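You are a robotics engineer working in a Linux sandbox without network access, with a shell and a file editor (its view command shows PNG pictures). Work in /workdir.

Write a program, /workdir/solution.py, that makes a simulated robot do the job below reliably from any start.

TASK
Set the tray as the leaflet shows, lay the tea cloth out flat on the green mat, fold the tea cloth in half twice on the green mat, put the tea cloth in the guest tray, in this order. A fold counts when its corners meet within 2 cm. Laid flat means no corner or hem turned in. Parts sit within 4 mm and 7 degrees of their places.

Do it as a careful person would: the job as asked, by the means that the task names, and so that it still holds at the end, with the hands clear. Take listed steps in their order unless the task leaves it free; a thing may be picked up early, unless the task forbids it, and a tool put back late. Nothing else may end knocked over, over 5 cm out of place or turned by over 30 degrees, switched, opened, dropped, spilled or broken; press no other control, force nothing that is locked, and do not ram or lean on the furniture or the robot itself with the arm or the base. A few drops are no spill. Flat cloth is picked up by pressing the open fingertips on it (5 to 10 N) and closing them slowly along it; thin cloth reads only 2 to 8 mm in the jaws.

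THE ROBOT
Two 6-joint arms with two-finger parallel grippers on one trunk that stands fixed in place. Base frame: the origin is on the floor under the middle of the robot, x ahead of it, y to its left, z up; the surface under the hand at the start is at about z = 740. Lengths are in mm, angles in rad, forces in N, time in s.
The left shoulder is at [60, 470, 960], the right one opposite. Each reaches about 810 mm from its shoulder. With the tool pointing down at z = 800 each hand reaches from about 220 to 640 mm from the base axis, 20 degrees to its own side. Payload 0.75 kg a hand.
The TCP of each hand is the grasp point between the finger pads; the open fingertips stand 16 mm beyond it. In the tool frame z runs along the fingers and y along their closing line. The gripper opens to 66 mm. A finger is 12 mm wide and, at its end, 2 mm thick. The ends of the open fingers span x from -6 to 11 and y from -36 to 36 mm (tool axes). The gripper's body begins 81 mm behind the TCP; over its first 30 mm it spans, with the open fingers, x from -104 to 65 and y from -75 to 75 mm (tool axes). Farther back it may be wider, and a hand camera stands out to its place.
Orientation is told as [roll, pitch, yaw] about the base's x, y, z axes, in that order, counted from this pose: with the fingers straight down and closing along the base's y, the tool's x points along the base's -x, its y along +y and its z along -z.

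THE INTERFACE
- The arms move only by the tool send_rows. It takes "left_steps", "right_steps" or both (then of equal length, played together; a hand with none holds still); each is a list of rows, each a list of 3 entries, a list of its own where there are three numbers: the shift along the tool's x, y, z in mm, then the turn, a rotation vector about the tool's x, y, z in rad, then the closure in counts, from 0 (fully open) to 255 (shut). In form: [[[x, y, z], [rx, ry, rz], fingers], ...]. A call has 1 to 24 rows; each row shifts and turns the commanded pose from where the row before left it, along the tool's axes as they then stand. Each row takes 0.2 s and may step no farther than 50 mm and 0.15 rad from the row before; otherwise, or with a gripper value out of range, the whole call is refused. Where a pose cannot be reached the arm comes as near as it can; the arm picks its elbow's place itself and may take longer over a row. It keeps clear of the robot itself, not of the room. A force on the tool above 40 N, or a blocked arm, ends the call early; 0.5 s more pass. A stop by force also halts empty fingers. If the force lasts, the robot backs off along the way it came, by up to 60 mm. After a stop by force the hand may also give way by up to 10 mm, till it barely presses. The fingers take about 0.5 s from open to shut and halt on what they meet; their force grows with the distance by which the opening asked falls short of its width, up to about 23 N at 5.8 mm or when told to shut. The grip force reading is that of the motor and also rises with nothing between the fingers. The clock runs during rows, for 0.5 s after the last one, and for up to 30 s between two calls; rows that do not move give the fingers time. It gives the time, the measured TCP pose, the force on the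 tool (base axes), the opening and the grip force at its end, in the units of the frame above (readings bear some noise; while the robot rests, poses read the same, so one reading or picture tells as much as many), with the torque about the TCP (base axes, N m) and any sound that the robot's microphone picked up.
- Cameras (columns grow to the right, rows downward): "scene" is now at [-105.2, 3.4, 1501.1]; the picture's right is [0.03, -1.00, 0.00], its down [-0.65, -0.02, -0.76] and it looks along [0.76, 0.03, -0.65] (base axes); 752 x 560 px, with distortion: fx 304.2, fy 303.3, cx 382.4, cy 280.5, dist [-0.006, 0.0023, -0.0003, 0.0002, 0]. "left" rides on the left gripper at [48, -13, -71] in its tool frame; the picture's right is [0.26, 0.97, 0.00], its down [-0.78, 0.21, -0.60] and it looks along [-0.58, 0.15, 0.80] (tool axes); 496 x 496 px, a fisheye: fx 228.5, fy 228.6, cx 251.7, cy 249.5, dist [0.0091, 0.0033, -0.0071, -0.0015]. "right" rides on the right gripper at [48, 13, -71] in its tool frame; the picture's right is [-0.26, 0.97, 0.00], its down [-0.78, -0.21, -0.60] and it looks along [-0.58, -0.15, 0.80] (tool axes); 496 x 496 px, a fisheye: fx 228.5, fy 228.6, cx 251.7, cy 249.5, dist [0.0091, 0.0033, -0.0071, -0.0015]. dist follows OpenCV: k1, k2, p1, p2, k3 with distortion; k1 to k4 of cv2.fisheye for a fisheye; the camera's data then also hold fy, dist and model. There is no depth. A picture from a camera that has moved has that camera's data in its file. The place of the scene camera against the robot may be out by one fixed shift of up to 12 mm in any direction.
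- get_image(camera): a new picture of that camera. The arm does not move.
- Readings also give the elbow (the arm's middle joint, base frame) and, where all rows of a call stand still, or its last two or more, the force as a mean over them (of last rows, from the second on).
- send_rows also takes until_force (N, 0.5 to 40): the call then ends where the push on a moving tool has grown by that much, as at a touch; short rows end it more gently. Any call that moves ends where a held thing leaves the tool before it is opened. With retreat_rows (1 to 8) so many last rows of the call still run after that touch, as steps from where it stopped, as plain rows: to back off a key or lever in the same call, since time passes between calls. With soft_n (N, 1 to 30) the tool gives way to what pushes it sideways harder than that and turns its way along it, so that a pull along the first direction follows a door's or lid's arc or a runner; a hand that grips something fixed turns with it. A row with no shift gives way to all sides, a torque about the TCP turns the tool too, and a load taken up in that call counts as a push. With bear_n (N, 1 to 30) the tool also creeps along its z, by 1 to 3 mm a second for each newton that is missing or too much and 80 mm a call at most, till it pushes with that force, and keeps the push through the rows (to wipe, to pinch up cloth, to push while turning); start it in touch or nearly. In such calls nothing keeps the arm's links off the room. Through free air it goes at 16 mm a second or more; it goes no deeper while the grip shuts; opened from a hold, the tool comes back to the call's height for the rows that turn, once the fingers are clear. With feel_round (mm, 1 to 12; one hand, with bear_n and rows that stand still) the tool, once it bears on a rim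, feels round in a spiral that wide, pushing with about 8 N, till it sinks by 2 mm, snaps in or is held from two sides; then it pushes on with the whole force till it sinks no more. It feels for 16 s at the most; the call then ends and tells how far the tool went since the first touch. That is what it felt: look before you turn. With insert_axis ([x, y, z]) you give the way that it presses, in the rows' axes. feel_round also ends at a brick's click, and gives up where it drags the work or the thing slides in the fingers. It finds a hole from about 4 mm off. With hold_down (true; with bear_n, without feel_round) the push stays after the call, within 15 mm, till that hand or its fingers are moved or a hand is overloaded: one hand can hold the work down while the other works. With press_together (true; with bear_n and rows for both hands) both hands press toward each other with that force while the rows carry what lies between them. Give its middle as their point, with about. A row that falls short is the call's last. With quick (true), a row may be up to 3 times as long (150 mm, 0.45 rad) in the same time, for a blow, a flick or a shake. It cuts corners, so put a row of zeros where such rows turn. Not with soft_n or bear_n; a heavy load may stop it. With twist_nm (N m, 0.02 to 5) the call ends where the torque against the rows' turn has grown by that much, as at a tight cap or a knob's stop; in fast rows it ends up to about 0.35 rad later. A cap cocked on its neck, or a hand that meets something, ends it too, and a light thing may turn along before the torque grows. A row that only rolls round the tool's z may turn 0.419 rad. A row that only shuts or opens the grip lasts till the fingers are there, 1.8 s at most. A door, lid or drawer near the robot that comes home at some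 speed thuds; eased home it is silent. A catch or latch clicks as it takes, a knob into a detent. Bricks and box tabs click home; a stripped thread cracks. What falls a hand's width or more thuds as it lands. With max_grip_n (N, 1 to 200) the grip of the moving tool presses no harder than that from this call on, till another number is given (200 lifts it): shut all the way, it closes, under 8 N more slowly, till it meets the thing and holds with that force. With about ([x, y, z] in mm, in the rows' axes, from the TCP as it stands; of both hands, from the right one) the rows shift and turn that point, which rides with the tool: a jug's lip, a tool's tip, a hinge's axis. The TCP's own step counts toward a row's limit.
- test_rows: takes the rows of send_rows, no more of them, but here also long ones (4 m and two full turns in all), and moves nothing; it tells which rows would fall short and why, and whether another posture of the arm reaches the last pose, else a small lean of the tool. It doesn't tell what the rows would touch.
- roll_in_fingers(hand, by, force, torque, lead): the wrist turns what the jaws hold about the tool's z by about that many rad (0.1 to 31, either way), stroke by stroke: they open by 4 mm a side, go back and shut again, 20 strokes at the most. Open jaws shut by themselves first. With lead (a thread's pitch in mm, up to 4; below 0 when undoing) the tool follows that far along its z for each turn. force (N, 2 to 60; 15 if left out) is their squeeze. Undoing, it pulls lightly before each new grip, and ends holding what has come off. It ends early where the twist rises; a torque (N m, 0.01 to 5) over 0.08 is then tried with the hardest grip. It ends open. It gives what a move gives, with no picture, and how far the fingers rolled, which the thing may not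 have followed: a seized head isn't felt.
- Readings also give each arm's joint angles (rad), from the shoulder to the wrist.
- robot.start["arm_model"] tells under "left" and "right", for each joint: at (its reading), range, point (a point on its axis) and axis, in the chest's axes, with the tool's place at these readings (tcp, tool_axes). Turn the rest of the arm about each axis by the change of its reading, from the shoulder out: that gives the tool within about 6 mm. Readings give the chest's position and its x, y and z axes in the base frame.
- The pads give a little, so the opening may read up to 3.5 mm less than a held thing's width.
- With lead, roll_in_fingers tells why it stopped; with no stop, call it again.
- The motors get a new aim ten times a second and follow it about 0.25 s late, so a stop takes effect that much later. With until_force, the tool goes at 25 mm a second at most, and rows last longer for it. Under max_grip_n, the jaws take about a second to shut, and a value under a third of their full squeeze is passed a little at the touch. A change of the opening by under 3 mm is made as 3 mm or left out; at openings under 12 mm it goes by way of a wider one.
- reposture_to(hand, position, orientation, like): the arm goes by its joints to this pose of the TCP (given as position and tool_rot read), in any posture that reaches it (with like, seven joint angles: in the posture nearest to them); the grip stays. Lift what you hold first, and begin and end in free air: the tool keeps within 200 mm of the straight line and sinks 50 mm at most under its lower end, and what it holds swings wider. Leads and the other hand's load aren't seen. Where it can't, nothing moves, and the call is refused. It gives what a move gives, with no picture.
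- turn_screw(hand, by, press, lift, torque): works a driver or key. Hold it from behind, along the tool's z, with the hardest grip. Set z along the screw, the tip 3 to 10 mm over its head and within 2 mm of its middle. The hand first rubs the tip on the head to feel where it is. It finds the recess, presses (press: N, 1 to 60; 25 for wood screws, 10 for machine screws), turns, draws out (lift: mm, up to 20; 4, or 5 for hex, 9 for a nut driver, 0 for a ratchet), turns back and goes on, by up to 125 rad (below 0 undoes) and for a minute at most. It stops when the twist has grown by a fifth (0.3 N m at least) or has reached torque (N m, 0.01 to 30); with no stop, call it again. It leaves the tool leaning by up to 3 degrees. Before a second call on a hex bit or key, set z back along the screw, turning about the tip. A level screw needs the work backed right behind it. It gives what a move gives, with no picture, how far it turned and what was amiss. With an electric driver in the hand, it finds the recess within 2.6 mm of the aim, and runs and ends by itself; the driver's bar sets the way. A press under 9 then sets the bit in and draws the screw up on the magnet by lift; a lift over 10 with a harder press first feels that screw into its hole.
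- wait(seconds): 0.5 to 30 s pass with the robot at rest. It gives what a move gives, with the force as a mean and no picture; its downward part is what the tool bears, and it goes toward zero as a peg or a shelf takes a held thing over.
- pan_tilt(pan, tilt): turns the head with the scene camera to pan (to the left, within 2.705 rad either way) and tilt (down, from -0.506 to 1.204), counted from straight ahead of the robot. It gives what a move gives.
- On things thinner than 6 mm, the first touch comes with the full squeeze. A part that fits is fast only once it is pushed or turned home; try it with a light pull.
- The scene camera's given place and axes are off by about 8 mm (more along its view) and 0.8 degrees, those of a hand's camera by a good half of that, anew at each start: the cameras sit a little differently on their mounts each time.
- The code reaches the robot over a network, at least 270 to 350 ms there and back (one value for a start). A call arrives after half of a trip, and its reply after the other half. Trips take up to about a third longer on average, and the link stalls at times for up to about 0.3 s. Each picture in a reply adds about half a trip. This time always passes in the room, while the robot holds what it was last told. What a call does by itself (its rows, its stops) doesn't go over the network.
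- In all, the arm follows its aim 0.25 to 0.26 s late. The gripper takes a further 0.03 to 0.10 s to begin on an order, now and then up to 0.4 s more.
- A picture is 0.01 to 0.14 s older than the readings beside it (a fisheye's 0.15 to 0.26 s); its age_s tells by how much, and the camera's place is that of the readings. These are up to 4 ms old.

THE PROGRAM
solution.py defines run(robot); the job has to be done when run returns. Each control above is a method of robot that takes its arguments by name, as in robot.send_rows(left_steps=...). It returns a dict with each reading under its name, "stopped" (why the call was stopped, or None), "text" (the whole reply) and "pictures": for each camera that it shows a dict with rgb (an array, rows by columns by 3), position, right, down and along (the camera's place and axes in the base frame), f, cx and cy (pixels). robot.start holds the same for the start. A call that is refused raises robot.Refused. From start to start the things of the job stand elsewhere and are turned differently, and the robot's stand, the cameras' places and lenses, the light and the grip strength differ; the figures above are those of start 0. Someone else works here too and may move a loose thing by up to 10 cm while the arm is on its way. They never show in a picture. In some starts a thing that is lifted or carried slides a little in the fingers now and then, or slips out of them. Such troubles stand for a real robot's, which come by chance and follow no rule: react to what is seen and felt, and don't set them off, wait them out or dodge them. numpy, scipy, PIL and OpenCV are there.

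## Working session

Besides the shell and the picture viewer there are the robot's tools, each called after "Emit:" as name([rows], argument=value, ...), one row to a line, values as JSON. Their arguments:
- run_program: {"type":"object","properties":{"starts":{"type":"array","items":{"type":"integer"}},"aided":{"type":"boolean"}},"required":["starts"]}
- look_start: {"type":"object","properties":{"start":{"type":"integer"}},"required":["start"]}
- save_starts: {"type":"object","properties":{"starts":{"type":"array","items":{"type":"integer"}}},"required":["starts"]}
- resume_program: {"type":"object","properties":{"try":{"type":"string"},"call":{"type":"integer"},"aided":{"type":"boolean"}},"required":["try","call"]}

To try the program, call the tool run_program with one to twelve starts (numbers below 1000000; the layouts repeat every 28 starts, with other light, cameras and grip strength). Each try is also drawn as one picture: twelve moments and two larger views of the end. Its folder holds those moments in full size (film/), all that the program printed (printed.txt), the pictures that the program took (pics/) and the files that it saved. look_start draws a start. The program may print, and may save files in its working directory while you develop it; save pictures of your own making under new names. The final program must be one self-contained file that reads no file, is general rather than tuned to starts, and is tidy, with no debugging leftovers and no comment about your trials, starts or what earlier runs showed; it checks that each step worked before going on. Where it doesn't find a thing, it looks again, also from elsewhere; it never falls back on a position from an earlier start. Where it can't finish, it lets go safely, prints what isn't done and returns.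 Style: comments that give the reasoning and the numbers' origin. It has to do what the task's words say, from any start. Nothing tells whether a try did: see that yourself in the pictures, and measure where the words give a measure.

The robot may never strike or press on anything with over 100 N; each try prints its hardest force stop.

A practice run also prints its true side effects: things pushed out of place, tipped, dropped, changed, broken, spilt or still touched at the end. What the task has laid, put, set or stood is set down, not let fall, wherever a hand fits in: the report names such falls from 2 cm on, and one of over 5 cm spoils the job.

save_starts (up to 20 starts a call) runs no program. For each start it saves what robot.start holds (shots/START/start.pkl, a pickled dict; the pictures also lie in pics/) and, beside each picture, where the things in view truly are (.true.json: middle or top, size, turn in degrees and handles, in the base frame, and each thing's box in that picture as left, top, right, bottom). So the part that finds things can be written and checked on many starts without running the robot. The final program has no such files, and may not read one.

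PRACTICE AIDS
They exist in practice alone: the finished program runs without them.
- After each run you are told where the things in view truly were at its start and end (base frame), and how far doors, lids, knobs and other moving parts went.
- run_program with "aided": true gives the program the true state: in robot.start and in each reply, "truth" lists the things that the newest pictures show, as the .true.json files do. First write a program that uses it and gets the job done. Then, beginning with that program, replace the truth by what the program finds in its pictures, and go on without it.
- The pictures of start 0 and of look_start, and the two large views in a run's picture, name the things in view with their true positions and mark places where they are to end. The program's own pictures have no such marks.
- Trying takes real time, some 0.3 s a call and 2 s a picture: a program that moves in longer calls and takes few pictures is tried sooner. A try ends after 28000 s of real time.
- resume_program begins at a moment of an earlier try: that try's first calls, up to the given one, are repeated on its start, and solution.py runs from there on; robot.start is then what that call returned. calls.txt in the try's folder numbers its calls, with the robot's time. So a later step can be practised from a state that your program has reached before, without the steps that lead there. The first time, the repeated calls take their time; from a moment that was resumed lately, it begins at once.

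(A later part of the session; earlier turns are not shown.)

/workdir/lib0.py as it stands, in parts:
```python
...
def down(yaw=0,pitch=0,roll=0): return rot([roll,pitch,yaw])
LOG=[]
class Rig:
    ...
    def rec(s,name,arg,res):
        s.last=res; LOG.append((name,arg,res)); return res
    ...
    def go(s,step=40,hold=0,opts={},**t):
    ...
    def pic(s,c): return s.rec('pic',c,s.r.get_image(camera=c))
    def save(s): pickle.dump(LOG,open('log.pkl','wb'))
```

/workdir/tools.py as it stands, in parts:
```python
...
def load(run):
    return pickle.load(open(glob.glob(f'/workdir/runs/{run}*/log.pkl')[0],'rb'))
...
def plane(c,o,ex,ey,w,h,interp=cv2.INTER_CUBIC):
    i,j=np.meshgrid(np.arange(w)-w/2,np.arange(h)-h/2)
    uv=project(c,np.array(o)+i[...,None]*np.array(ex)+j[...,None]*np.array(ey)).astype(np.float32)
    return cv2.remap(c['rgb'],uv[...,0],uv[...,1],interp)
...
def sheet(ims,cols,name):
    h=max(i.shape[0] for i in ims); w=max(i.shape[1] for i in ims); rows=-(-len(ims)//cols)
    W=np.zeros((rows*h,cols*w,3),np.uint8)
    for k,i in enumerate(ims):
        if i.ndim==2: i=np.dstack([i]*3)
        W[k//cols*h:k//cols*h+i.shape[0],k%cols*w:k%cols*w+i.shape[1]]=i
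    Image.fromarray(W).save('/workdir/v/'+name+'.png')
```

View /workdir/v/a.png

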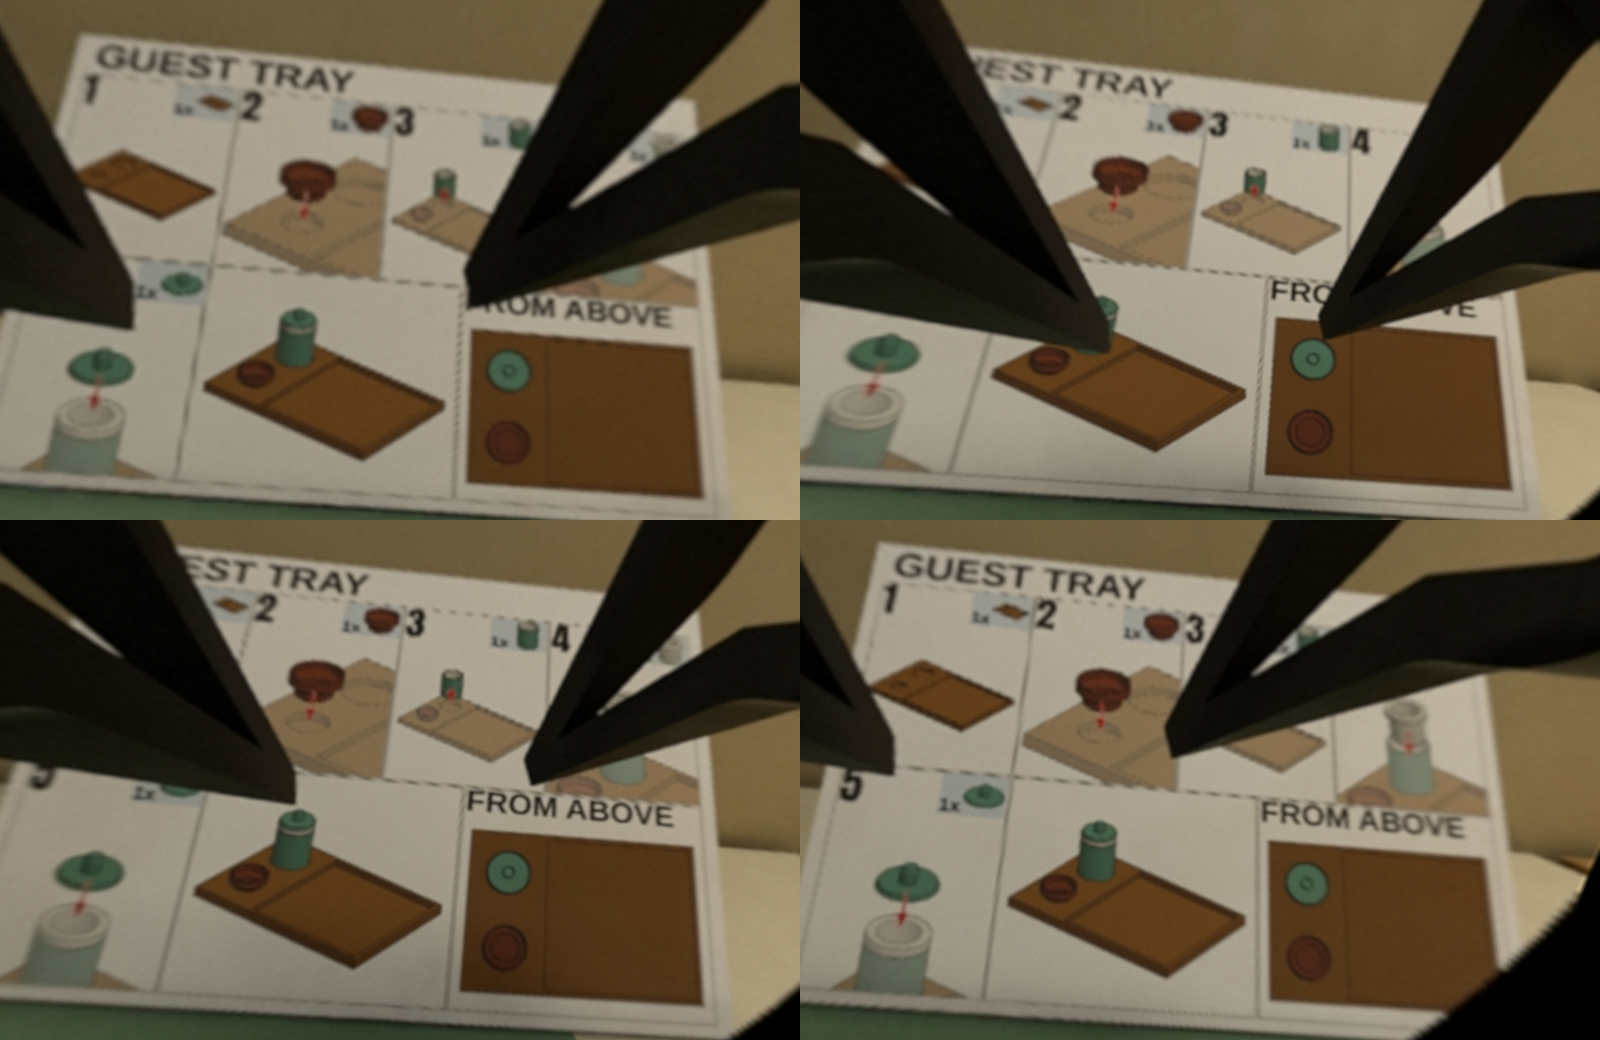

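View /workdir/v/b.png

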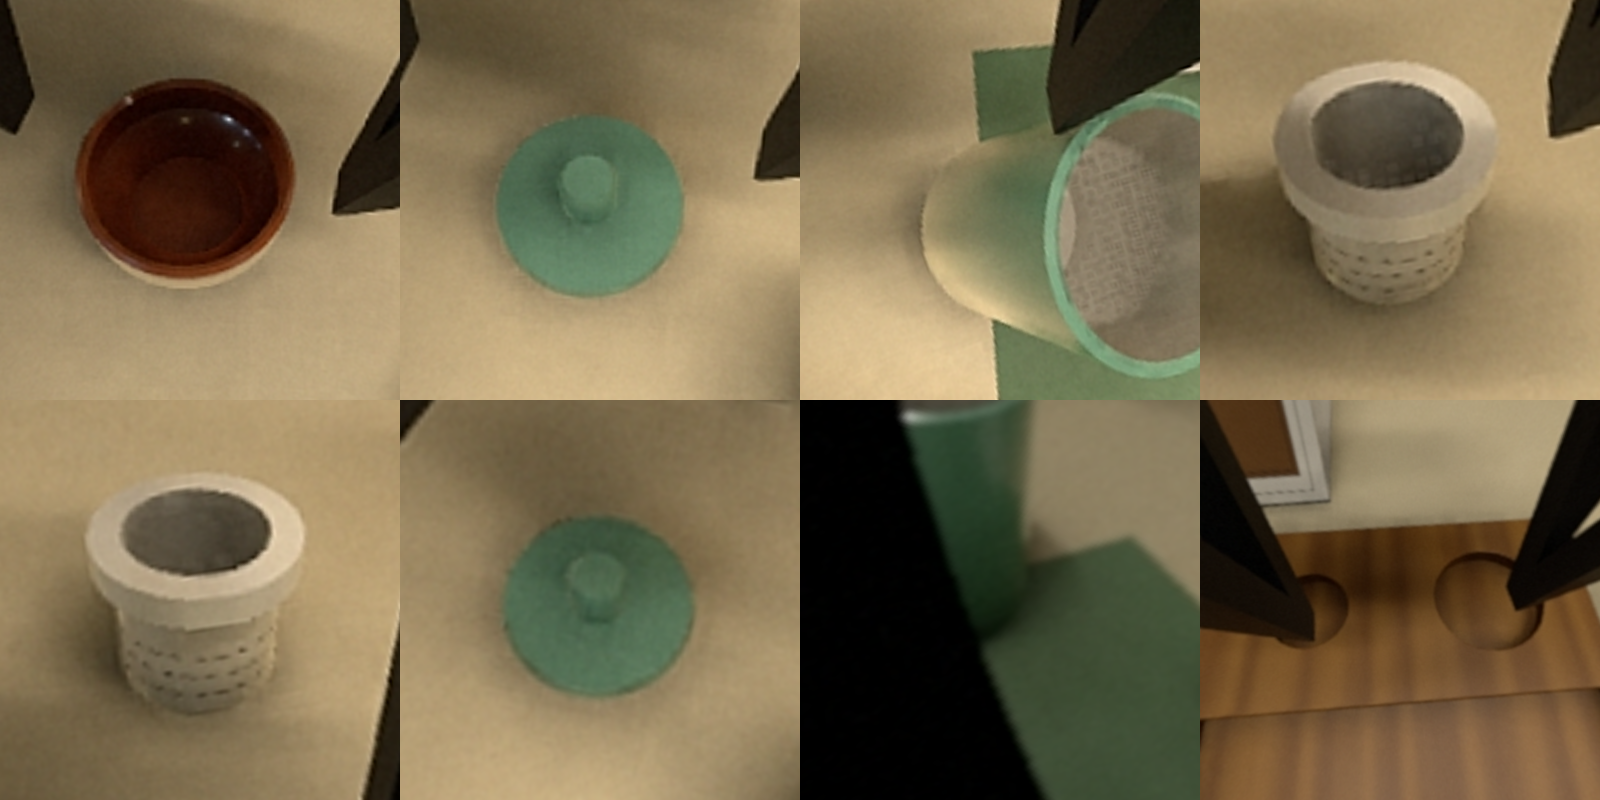

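```bash
cd /workdir; python3 -c "
from tools import *
L=load('003')
ims=[plane(L[6][2]['pictures']['left'],[417,321,755],[0,-.4,0],[-.4,0,0],640,640)]
for s in (2,10):
    d=pickle.load(open(f'shots/{s}/start.pkl','rb'))
    t=[t for t in json.load(open(f'shots/{s}/pics/000_left.true.json'))['things'] if t['name']=='tea cloth'][0]
    ims.append(plane(d['pictures']['left'],t['centre'],[0,-.4,0],[-.4,0,0],640,640))
sheet(ims,3,'a')
m=L[0][2]['arm_model']
from scipy.spatial.transform import Rotation as Rot
def fk(m,q):
    R=np.eye(3);t=np.zeros(3)
    for i in range(7):
        a=np.array(m['axis'][i]);p=np.array(m['point'][i])
        if not a.any(): continue
        Ri=Rot.from_rotvec(a/np.linalg.norm(a)*(q[i]-m['at'][i])).as_matrix()
        t=t+R@(p-Ri@p);R=R@Ri
    return R@m['tcp']+t+[0,0,960],R@np.array(m['tool_axes']).T
for h in ('left','right'):
    p,R=fk(m[h],np.zeros(7));print(h,p.round(1),R.round(3))
    for n,a,r in L:
        if n=='rows': print((fk(m[h],r[h+'_joint angles'])[0]-r[h+'_position']).round(1),end=' ')
    print()
    R=np.eye(3);t=np.zeros(3)
    for i in range(7):
        a=np.array(m[h]['axis'][i]);p=np.array(m[h]['point'][i])
        if not a.any(): continue
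        print(i,(R@p+t).round(1),(R@a).round(3))
        Ri=Rot.from_rotvec(a/np.linalg.norm(a)*(0-m[h]['at'][i])).as_matrix()
        t=t+R@(p-Ri@p);R=R@Ri
"
```

```text
left [ 119.5  470.  1759.6] [[ 1.     0.001 -0.001]
 [-0.001  1.     0.   ]
 [ 0.001 -0.     1.   ]]
[-0.1  0.  -0.4] [0.  0.4 0.6] [-0.1 -0.6 -0.6] [0.1 0.6 0.1] [ 0.   0.5 -0.1] [ 0.1 -0.4  0.1] [-0.1  0.8  0.4] [0.7 0.4 1.3] [ 0.3  0.6 -0.1] [ 0.2  0.6 -0.1] [0.5 0.6 0.6] 
0 [ 60. 470. -48.] [ 0.  0. -1.]
1 [ 60. 470.   0.] [0. 1. 0.]
3 [119.6 470.  300. ] [ 0.  1. -0.]
4 [119.6 470.  499.9] [-0.  0. -1.]
5 [119.6 470.  599.9] [0. 1. 0.]
6 [119.6 470.  704.6] [-0. -0. -1.]
right [ 119.4 -470.  1759.7] [[ 1.    -0.001 -0.001]
 [ 0.001  1.     0.   ]
 [ 0.001 -0.     1.   ]]
[ 0.1 -0.   0.3] [ 0.2 -0.1 -0.3] [-0.2  0.6  0.2] [-0.3  0.   0.2] [-0.5 -0.  -0.4] [ 0.5 -0.3  0.4] [-0.2  0.3  0.7] [ 0.3 -0.3  0.7] [-0.  -0.4 -0.7] [ 0.1 -0.2 -0.3] [ 0.1 -0.1  0. ] 
0 [  60. -470.  -48.] [0. 0. 1.]
1 [  60. -470.    0.] [0. 1. 0.]
3 [ 119.5 -470.   300. ] [0. 1. 0.]
4 [ 119.6 -469.9  500.1] [0. 0. 1.]
5 [ 119.6 -470.   600. ] [ 0.  1. -0.]
6 [ 119.5 -469.9  704.7] [-0.  0.  1.]
```

View /workdir/v/a.png

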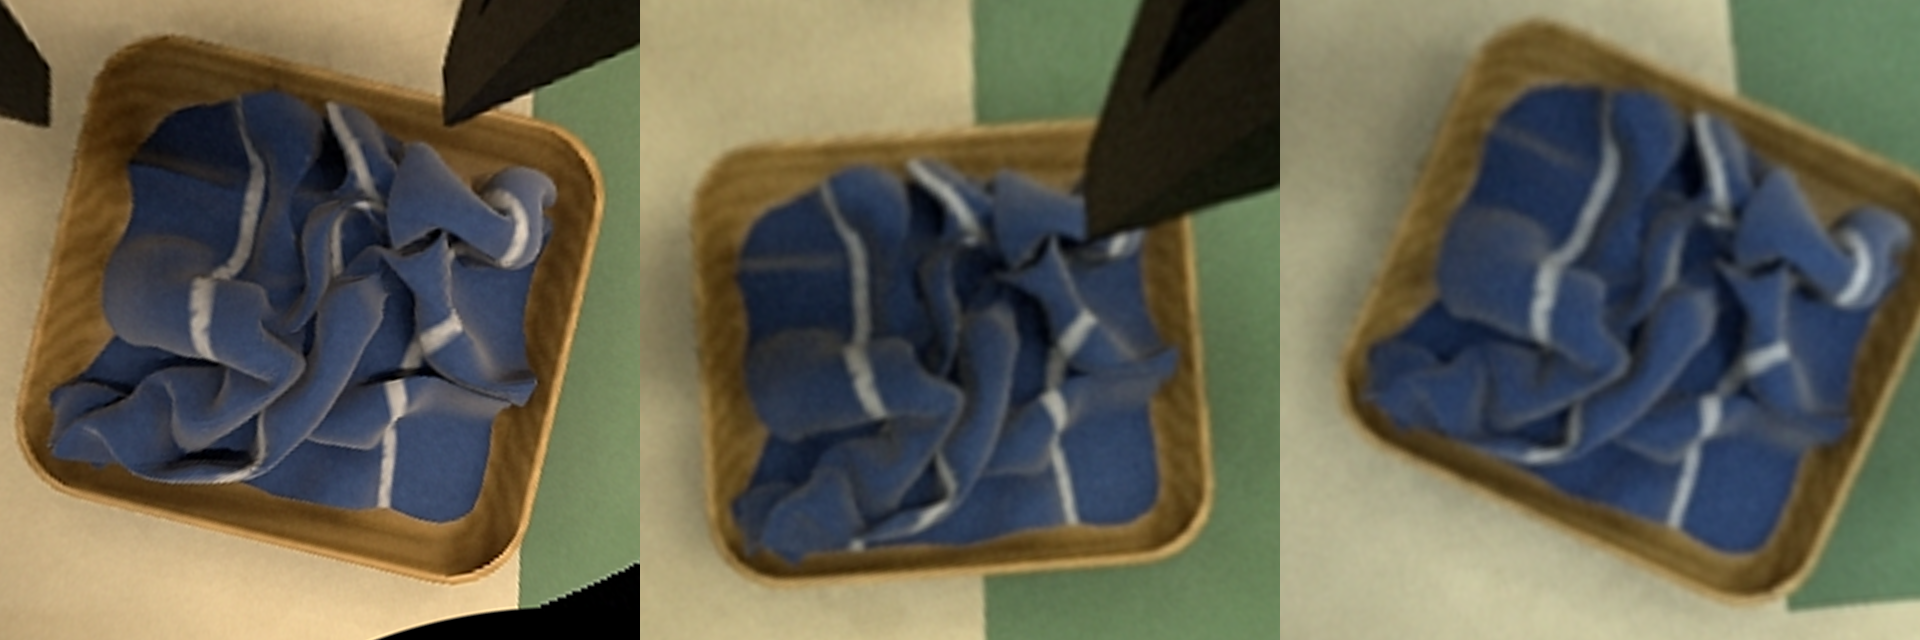

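```bash
cd /workdir; cat >> lib0.py <<'E'
def truth(r,n):
    for t in r.get('truth') or []:
        if t['name']==n: return t
def cl(g,tag=''):
    r=g.pic('scene'); t=truth(r,'tea cloth'); print('CLOTH',len(LOG)-1,tag,t and (t['own_corners'],t['lies_open'],t['top_z']))
    return t
def still(n,gr): return [[[0,0,0],[0,0,0],int(gr)]]*n
def show(g,h,tag,r):
    print(len(LOG)-1,tag,r[h+'_position'],'F',r[h+'_contact_force'],'w',r[h+'_grip_width'],r[h+'_grasp_force'],r['stopped'],r['time'],[l for l in r['text'].split('\n') if l.split(':')[0].split('_')[0] not in('left','right','time','chest position','chest axes','head pan, tilt') and 'joints allow' not in l])
E
cat lib0.py > solution.py; cat >> solution.py <<'E'
def run(robot):
    g=Rig(robot); t0=time.time()
    g.rec('pan',0,robot.pan_tilt(pan=0,tilt=0.85))
    c=np.array([331,248,749.])+[20,10,0]
    R=down(-0.2)
    g.go(right=([300,-450,1000],down(),0),left=([c[0],c[1],860],R,120))
    cl(g)
    g.go(left=([c[0],c[1],790],R,120),hold=2); g.pic('left')
    r=g.rec('b',0,robot.send_rows(left_steps=still(12,120),bear_n=6)); show(g,'left','bear',r)
    g.pic('left')
    r=g.rec('b',0,robot.send_rows(left_steps=[[[0,0,0],[0,0,0],int(v)] for v in np.linspace(120,255,10)]+still(3,255),bear_n=6)); show(g,'left','close',r)
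    g.pic('left')
    r=g.rec('b',0,robot.send_rows(left_steps=[[[0,0,-20],[0,0,0],255]]*3+still(2,255))); show(g,'left','up',r)
    g.p['left']=np.array(r['left_position'])
    g.pic('left'); cl(g); print(time.time()-t0)
    g.go(left=([c[0],c[1],1000],R,255),step=25); cl(g)
    g.go(left=([c[0],c[1],1180],R,255),step=25); cl(g); g.pic('left')
    g.go(left=([380,80,1180],R,255),step=25); cl(g);  print(time.time()-t0)
    g.go(left=([330,150,800],R,255),step=25); cl(g)
    g.go(left=([330,150,770],R,255),step=25); g.go(left=([330,150,770],R,100),hold=3); g.go(left=([300,400,950],R,0)); cl(g);  print(time.time()-t0)
    g.save()
E
```

```text
(no output)
```

Emit:
run_program(starts=[0], aided=true)

```text
start 0: the program ran to its end; ended at 42 s after 25 calls; force stops 1, the hardest at 50 N; side effects: none; picture: runs/004_start0/film.png
truly, at the start (base frame, mm): drip bowl middle [538.0, 494.0, 755.0], turned 112.0 degrees; tea mug middle [589.0, 247.0, 777.0], turned 169.0 degrees; tea infuser middle [747.0, 346.0, 764.0], turned 168.0 degrees; mug lid middle [633.0, 352.0, 754.0], turned -1.0 degrees; tea cloth middle [417.0, 321.0, 760.0], its own corners [[359.0, 416.0, 750.0], [331.0, 248.0, 749.0], [463.0, 222.0, 745.0], [513.0, 392.0, 745.0]], 32% lying open; green mat top [465.0, 30.0, 740.0], turned -90.0 degrees; tray top [413.0, -300.0, 746.0], turned -90.0 degrees; bamboo basket middle [418.0, 321.0, 755.0], turned -102.0 degrees; guest tray middle [460.0, -300.0, 748.0], turned 180.0 degrees
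truly, at the end (base frame, mm): drip bowl middle [538.0, 494.0, 755.0], turned 112.0 degrees; tea mug middle [589.0, 247.0, 777.0], turned 169.0 degrees; tea infuser middle [747.0, 346.0, 764.0], turned 168.0 degrees; mug lid middle [633.0, 352.0, 754.0], turned -1.0 degrees; tea cloth middle [406.0, 309.0, 759.0], its own corners [[336.0, 397.0, 749.0], [327.0, 227.0, 747.0], [462.0, 215.0, 745.0], [494.0, 391.0, 753.0]], 33% lying open; green mat top [465.0, 30.0, 740.0], turned -90.0 degrees; tray top [413.0, -300.0, 746.0], turned -90.0 degrees; bamboo basket middle [407.0, 309.0, 755.0], turned -95.0 degrees; guest tray middle [460.0, -300.0, 748.0], turned 180.0 degrees
, 1.0, -0.6] w 66.0 None [] 4.4
2 left cmd [351. 258. 860.] err [2.7 1.2 4.9] roterr [-0.2 -0.4  0.2] F [0.2, -0.6, -0.1] w 35.0 None [] 4.4
CLOTH 3  ([[359.0, 416.0, 750.0], [331.0, 248.0, 749.0], [463.0, 222.0, 745.0], [513.0, 392.0, 745.0]], 0.32, 791.0)
4 left cmd [351. 258. 790.] err [2.7 0.6 5.2] roterr [-0.2 -0.5  0.2] F [0.5, -0.6, 1.3] w 35.0 None [] 6.5
6 bear [355.1, 260.1, 773.5] F [1.2, 1.8, 5.5] w 34.7 0.1 None 10.4 []
8 close [353.8, 257.8, 761.3] F [-0.2, -0.9, 7.6] w 0.0 2.3 None 19.4 []
10 up [347.5, 262.6, 806.3] F [-0.6, -0.4, -1.9] w 0.0 0.0 stopped in row 3 (left hand): the held thing left the tool; the commanded pose is now the measured one 21.2 ['stopped in row 3 (left hand): the held thing left the tool; the commanded pose is now the measured one']
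CLOTH 12  ([[358.0, 416.0, 749.0], [330.0, 249.0, 745.0], [463.0, 222.0, 745.0], [514.0, 393.0, 752.0]], 0.32, 790.0)
61.30384159088135
13 left cmd [ 351.  258. 1000.] err [ 1.  -1.6 -9.5] roterr [ 1.5  1.5 -0.1] F [-0.3, -0.8, -0.3] w 0.0 None [] 24.7
CLOTH 14  ([[358.0, 416.0, 749.0], [330.0, 249.0, 745.0], [463.0, 222.0, 745.0], [514.0, 393.0, 752.0]], 0.32, 790.0)
15 left cmd [ 351.  258. 1180.] err [ 2.9 -4.8 -2. ] roterr [ 0.8  0.6 -0.1] F [-2.0, 2.1, -3.4] w 0.0 None [] 27.8
CLOTH 16  ([[358.0, 416.0, 749.0], [330.0, 249.0, 745.0], [463.0, 222.0, 745.0], [514.0, 393.0, 752.0]], 0.32, 790.0)
18 left cmd [ 380   80 1180] err [-13.2  96.7  -2.8] roterr [ 0.9  0.6 -0.2] F [-3.1, 2.4, -3.5] w 0.0 None [] 30.5
CLOTH 19  ([[358.0, 416.0, 749.0], [330.0, 249.0, 745.0], [463.0, 222.0, 745.0], [514.0, 393.0, 752.0]], 0.32, 790.0)
75.96081304550171
20 left cmd [330 150 800] err [-12.8  98.5   3.7] roterr [ 0.3  0.1 -0.1] F [-0.6, -0.6, 1.3] w 0.0 None [] 35.1
CLOTH 21  ([[358.0, 416.0, 749.0], [330.0, 249.0, 745.0], [463.0, 222.0, 745.0], [514.0, 393.0, 752.0]], 0.32, 790.0)
22 left cmd [330 150 770] err [-12.7  98.6  15.9] roterr [ 0.2 -0.  -0.2] F [-1.1, -0.1, 3.7] w 0.0 stopped in row 2 (left hand): the force on the tool passed its limit at 50 N (the readings are from after the stop); the commanded pose is now the measured one [] 37.2
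23 left cmd [330 150 770] err [-11.3 100.8  15.8] roterr [0.2 0.1 0.2] F [-1.1, 1.7, 3.2] w 39.8 None [] 39.1
24 left cmd [300 400 950] err [-15.7  96.5   8.3] roterr [-0.3  0.8 -0.1] F [-0.2, 0.0, -0.7] w 65.6 None [] 41.5
CLOTH 25  ([[336.0, 397.0, 749.0], [327.0, 227.0, 747.0], [462.0, 215.0, 745.0], [494.0, 391.0, 753.0]], 0.33, 790.0)
96.37231302261353
```

```bash
cd /workdir; ls runs
```

```text
003_start0
004_start0
```

```bash
cd /workdir; python3 -c "
from tools import *
L=load('004')
sheet([L[i][2]['pictures']['left']['rgb'] for i in (5,7,9,11)],4,'a')
for i in (6,8,18,22): print([l for l in L[i][2]['text'].split('\n') if not l.startswith(('right','chest','head'))])
"
```

```text
['time: 10.4', 'left_position: [355.1, 260.1, 773.5]', 'left_tool_rot: [0.002, -0.011, -0.197]', 'left_contact_force: [1.2, 1.8, 5.5]', 'left_mean force: [0.19, 0.4, 2.83]', 'left_ft_torque: [-0.05, 0.11, -0.01]', 'left_grip_width: 34.7', 'left_grasp_force: 0.1', 'left_joint angles: [0.621, 0.417, 0.0, 2.063, -0.009, 0.653, 0.431]', 'left_elbow: [203.0, 367.1, 1210.0]', "left joints allow a turn about the tool's z of: [3.491, -2.618]"]
['time: 19.4', 'left_position: [353.8, 257.8, 761.3]', 'left_tool_rot: [-0.003, -0.014, -0.202]', 'left_contact_force: [-0.2, -0.9, 7.6]', 'left_mean force: [0.06, -0.08, 6.86]', 'left_ft_torque: [0.0, 0.02, -0.01]', 'left_grip_width: 0.0', 'left_grasp_force: 2.3', 'left_joint angles: [0.627, 0.45, 0.0, 2.066, -0.003, 0.613, 0.426]', 'left_elbow: [208.9, 362.1, 1204.1]', "left joints allow a turn about the tool's z of: [3.491, -2.618]"]
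['time: 30.5', 'left_position: [366.8, 176.7, 1177.2]', 'left_tool_rot: [0.014, 0.014, -0.204]', 'left_contact_force: [-3.1, 2.4, -3.5]', 'left_ft_torque: [-0.04, -0.04, 0.02]', 'left_grip_width: 0.0', 'left_grasp_force: 0.0', 'left_joint angles: [0.764, 0.442, 0.0, 0.522, -0.003, 2.197, 0.559]', 'left_elbow: [191.0, 344.1, 1206.2]', 'left hand out of reach, approached as far as the arm can: row 4 (row 4: joint 5 at its end (1 is at the shoulder); short by 12.0 mm and 0.0 rad)', "left joints allow a turn about the tool's z of: [3.491, -2.443]"]
['time: 37.2', 'left_position: [317.3, 248.6, 785.9]', 'left_tool_rot: [0.004, 0.0, -0.203]', 'left_contact_force: [-1.1, -0.1, 3.7]', 'left_ft_torque: [-0.07, -0.09, -0.02]', 'left_grip_width: 0.0', 'left_grasp_force: 0.1', 'left_joint angles: [0.71, 0.34, 0.0, 2.143, -0.003, 0.66, 0.51]', 'left_elbow: [178.0, 368.1, 1222.9]', "left joints allow a turn about the tool's z of: [3.491, -2.443]", 'stops so far: 1, the hardest at 50 N', 'stopped in row 2 (left hand): the force on the tool passed its limit at 50 N (the readings are from after the stop); the commanded pose is now the measured one']
```

View /workdir/v/a.png

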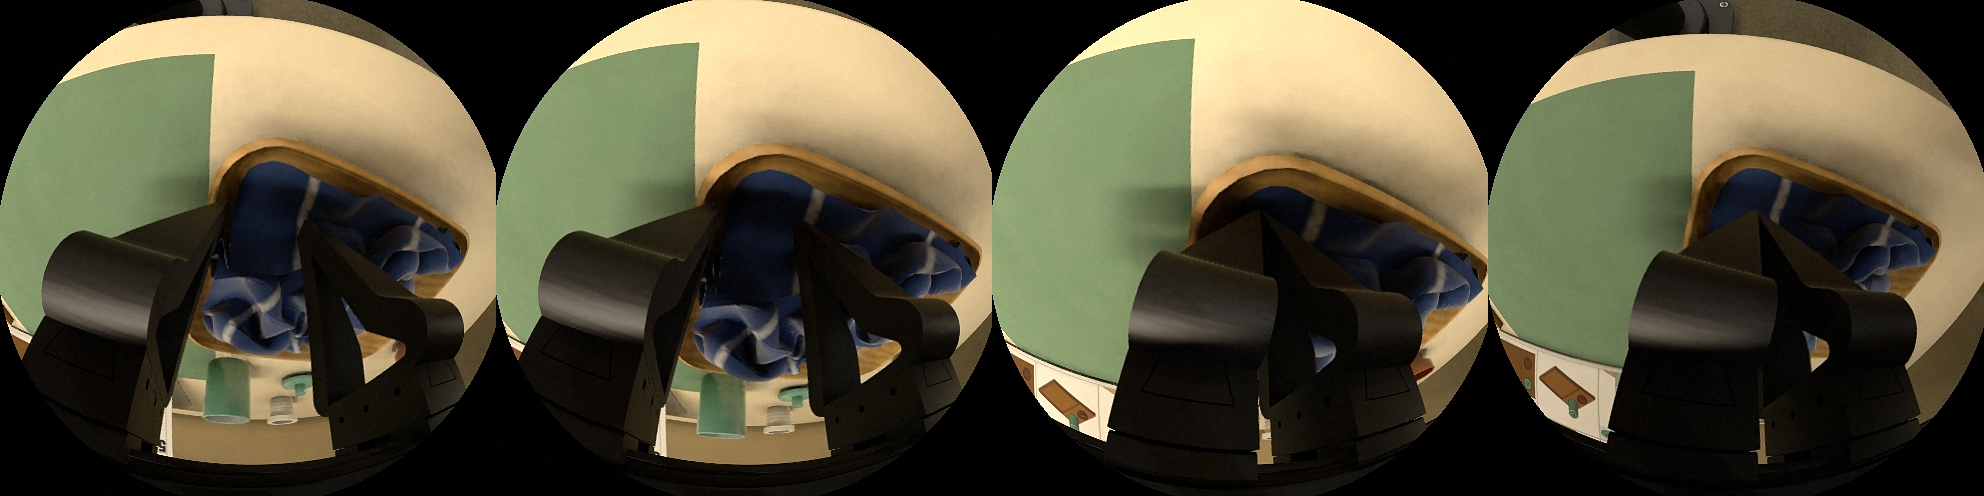

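```bash
cd /workdir; cat > kin.py <<'E'
import numpy as np
from scipy.spatial.transform import Rotation as Rot
SH={'left':np.array([60.,470,960]),'right':np.array([60.,-470,960])}
SG={'left':np.array([-1,1,1,-1,1,-1.]),'right':np.ones(6)}
LO=np.array([-3.05,-1.815,0.035,-3.05,-1.83,-3.05]);HI=np.array([3.05,1.2217,3.1067,3.05,2.199,3.05])
def rz(a): c,s=np.cos(a),np.sin(a); return np.array([[c,-s,0],[s,c,0],[0,0,1.]])
def ry(a): c,s=np.cos(a),np.sin(a); return np.array([[c,0,s],[0,1,0],[-s,0,c]])
def qof(r,h): return np.array(r[h+'_joint angles'])[[0,1,3,4,5,6]]*SG[h]
def fk(h,q,full=False):
    A=rz(q[0]);B=A@ry(q[1]);e=SH[h]+B@[59.6,0,300];C=B@ry(q[2]);w=e+C@[0,0,300.];D=C@rz(q[3]);E=D@ry(q[4]);F=E@rz(q[5])
    p=w+F[:,2]*199.7
    if full: return p,F,np.array([SH[h],SH[h],e,w,w,w]),np.array([[0,0,1.],A[:,1],A[:,1],C[:,2],D[:,1],E[:,2]])
    return p,F
def ik(h,p,R):
    w=np.array(p)-R[:,2]*199.7-SH[h]; q0=np.arctan2(w[1],w[0]); r=np.hypot(w[0],w[1]); d=np.linalg.norm(w)
    a=np.hypot(59.6,300);b=300;o=np.arctan2(59.6,300)
    c=(d*d-a*a-b*b)/(2*a*b)
    if abs(c)>1: return None
    bend=np.arccos(c); q1=np.arctan2(r,w[2])-np.arctan2(b*np.sin(bend),a+b*np.cos(bend))-o; q2=bend+o
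    M=(rz(q0)@ry(q1+q2)).T@R
    q4=np.arccos(np.clip(M[2,2],-1,1)); q3=np.arctan2(M[1,2],M[0,2]); q5=np.arctan2(M[2,1],-M[2,0])
    return np.array([q0,q1,q2,q3,q4,q5])
E
python3 -c "
from tools import *; from kin import *
np.set_printoptions(precision=3,suppress=True,linewidth=200)
for run in ('003','004'):
  L=load(run)
  for h in ('left','right'):
    prev=qof(L[0][2],h)
    for i,(n,a,r) in enumerate(L):
        if n=='rows' and h in a and not(run=='004' and i>15):
            q=ik(h,a[h][0],a[h][1]); print(h[0],i,'dq',q-prev,'err mrad',(1000*(qof(r,h)-q)).round(0)); prev=q
"
```

```text
l 1 dq [ 0.973 -0.174  0.182  0.    -0.023  0.969] err mrad [ 3. -1. 12. -5.  5.  5.]
l 4 dq [-0.926  0.532 -0.311  0.    -0.221 -0.926] err mrad [-1. -7. 17. -3. -1.  2.]
l 7 dq [ 0.096  0.522 -0.9    0.     0.378  0.096] err mrad [-0. -1. 10. -2. -1. -1.]
l 10 dq [ 0.321 -0.219  0.687  0.    -0.468  0.321] err mrad [  1.  27. -11.  -3.  12.  -1.]
l 13 dq [-0.253  0.415 -0.829  0.     0.414 -0.253] err mrad [ -1.   8. -11.  -3.  11.   6.]
l 16 dq [-0.196 -0.095  0.084  0.     0.011 -0.196] err mrad [ -2.  41. -25.  -2.  13.   3.]
l 19 dq [ 0.182  0.022  0.01   0.097 -0.422  0.149] err mrad [  8.   6.  -5. -11.  20.   7.]
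r 1 dq [-1.025 -0.949  1.056 -0.002 -0.123 -1.02 ] err mrad [-10.   5.   5.  12. -11.  -8.]
r 4 dq [ 0.328  0.697 -0.473  0.    -0.224  0.328] err mrad [-10. -11.  17.  17.  -4. -18.]
r 7 dq [-0.071  0.375 -0.354  0.    -0.021 -0.071] err mrad [ -1. -13.  19.  17.  -5.  -8.]
r 10 dq [ 0.624 -0.034  0.077 -1.179 -0.513  1.223] err mrad [  5. -10.  10.  15.  -1.  -4.]
r 13 dq [-0.199  0.134 -0.107 -0.029 -0.172 -0.078] err mrad [ 3. -6.  9.  7.  7.  2.]
r 16 dq [ 0.    -0.112 -0.044  0.27   0.076 -0.303] err mrad [ 1. 27.  7.  4. -0.  6.]
r 19 dq [ 0.163  0.238 -0.45   0.125  0.257 -0.102] err mrad [ 2. -6.  2.  8.  3. -3.]
r 22 dq [ 0.     0.089  0.066 -0.137 -0.099  0.181] err mrad [  2.   4. -35.  26.  17. -23.]
r 24 dq [0. 0. 0. 0. 0. 0.] err mrad [  2.   6. -33.  24.  15. -23.]
r 25 dq [0. 0. 0. 0. 0. 0.] err mrad [  2.   6. -33.  24.  15. -23.]
r 26 dq [0. 0. 0. 0. 0. 0.] err mrad [  2.   6. -33.  24.  15. -23.]
l 2 dq [-0.216  0.264  0.171  0.    -0.45  -0.02 ] err mrad [ 5. -9. -7.  2. 10. -1.]
l 4 dq [ 0.     0.163  0.051  0.    -0.214  0.   ] err mrad [  5. -13.  -2.   2.   9.  -1.]
l 13 dq [ 0.    -0.352 -0.312  0.     0.665 -0.   ] err mrad [ -5.  37. -13.   7.  15.  -3.]
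l 15 dq [ 0.     0.075 -0.71   0.     0.634  0.   ] err mrad [ -7.  33. -36.   5.  23.  -3.]
r 2 dq [-1.025 -0.949  1.056 -0.002 -0.123 -1.02 ] err mrad [-17.   5.   5.  19. -11. -17.]
```

```bash
cd /workdir; cat lib0.py kin.py > solution.py; cat >> solution.py <<'E'
def ok(h,p,R):
    q=ik(h,p,R)
    return q is not None and (q>LO+.1).all() and (q<HI-.1).all() and q[2]>.45 and q[4]>.25
def run(robot):
    g=Rig(robot); rng=np.random.default_rng(1)
    g.rec('pan',0,robot.pan_tilt(pan=0,tilt=0.85))
    home={'right':([300,-450,1000],down(),0),'left':([300,560,1000],down(),0)}
    g.go(**home); r=g.pic('scene'); m=truth(r,'green mat')['top']
    for h,s in (('left',1),('right',-1)):
        k=0
        while k<22:
            p=np.array([rng.uniform(260,540),m[1]+s*rng.uniform(-60,280),rng.uniform(850,1000)])
            az=np.arctan2(p[1]-s*470,p[0]-60); t=rng.uniform(0,.6)*(rng.random()<.6)
            R=Rot.from_rotvec(t*np.array([np.sin(az),-np.cos(az),0])).as_matrix()@down(rng.uniform(-.5,.5)-s*.4,rng.uniform(-.1,.3))
            if not all(ok(h,g.p[h]+(p-g.p[h])*f,g.R[h]@Rot.from_rotvec(f*Rot.from_matrix(g.R[h].T@R).as_rotvec()).as_matrix()) for f in np.linspace(.1,1,10)): continue
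            k+=1
            g.go(step=rng.choice([15,40]),hold=1,**{h:(p,R,0)}); g.pic(h)
            if k%4==0:
                for j in range(4):
                    d=rng.normal(size=3); d*=rng.choice([4,8,15,25])/np.linalg.norm(d)
                    if ok(h,p+d,R): p=p+d; g.go(step=5,hold=1,**{h:(p,R,0)}); g.pic(h)
        g.go(**{h:home[h]})
        for v in (0,64,128,192,255):
            g.go(hold=4,**{h:(home[h][0],down(),v)}); g.pic(h)
        g.go(**{h:home[h]})
    g.save()
E
```

```text
(no output)
```

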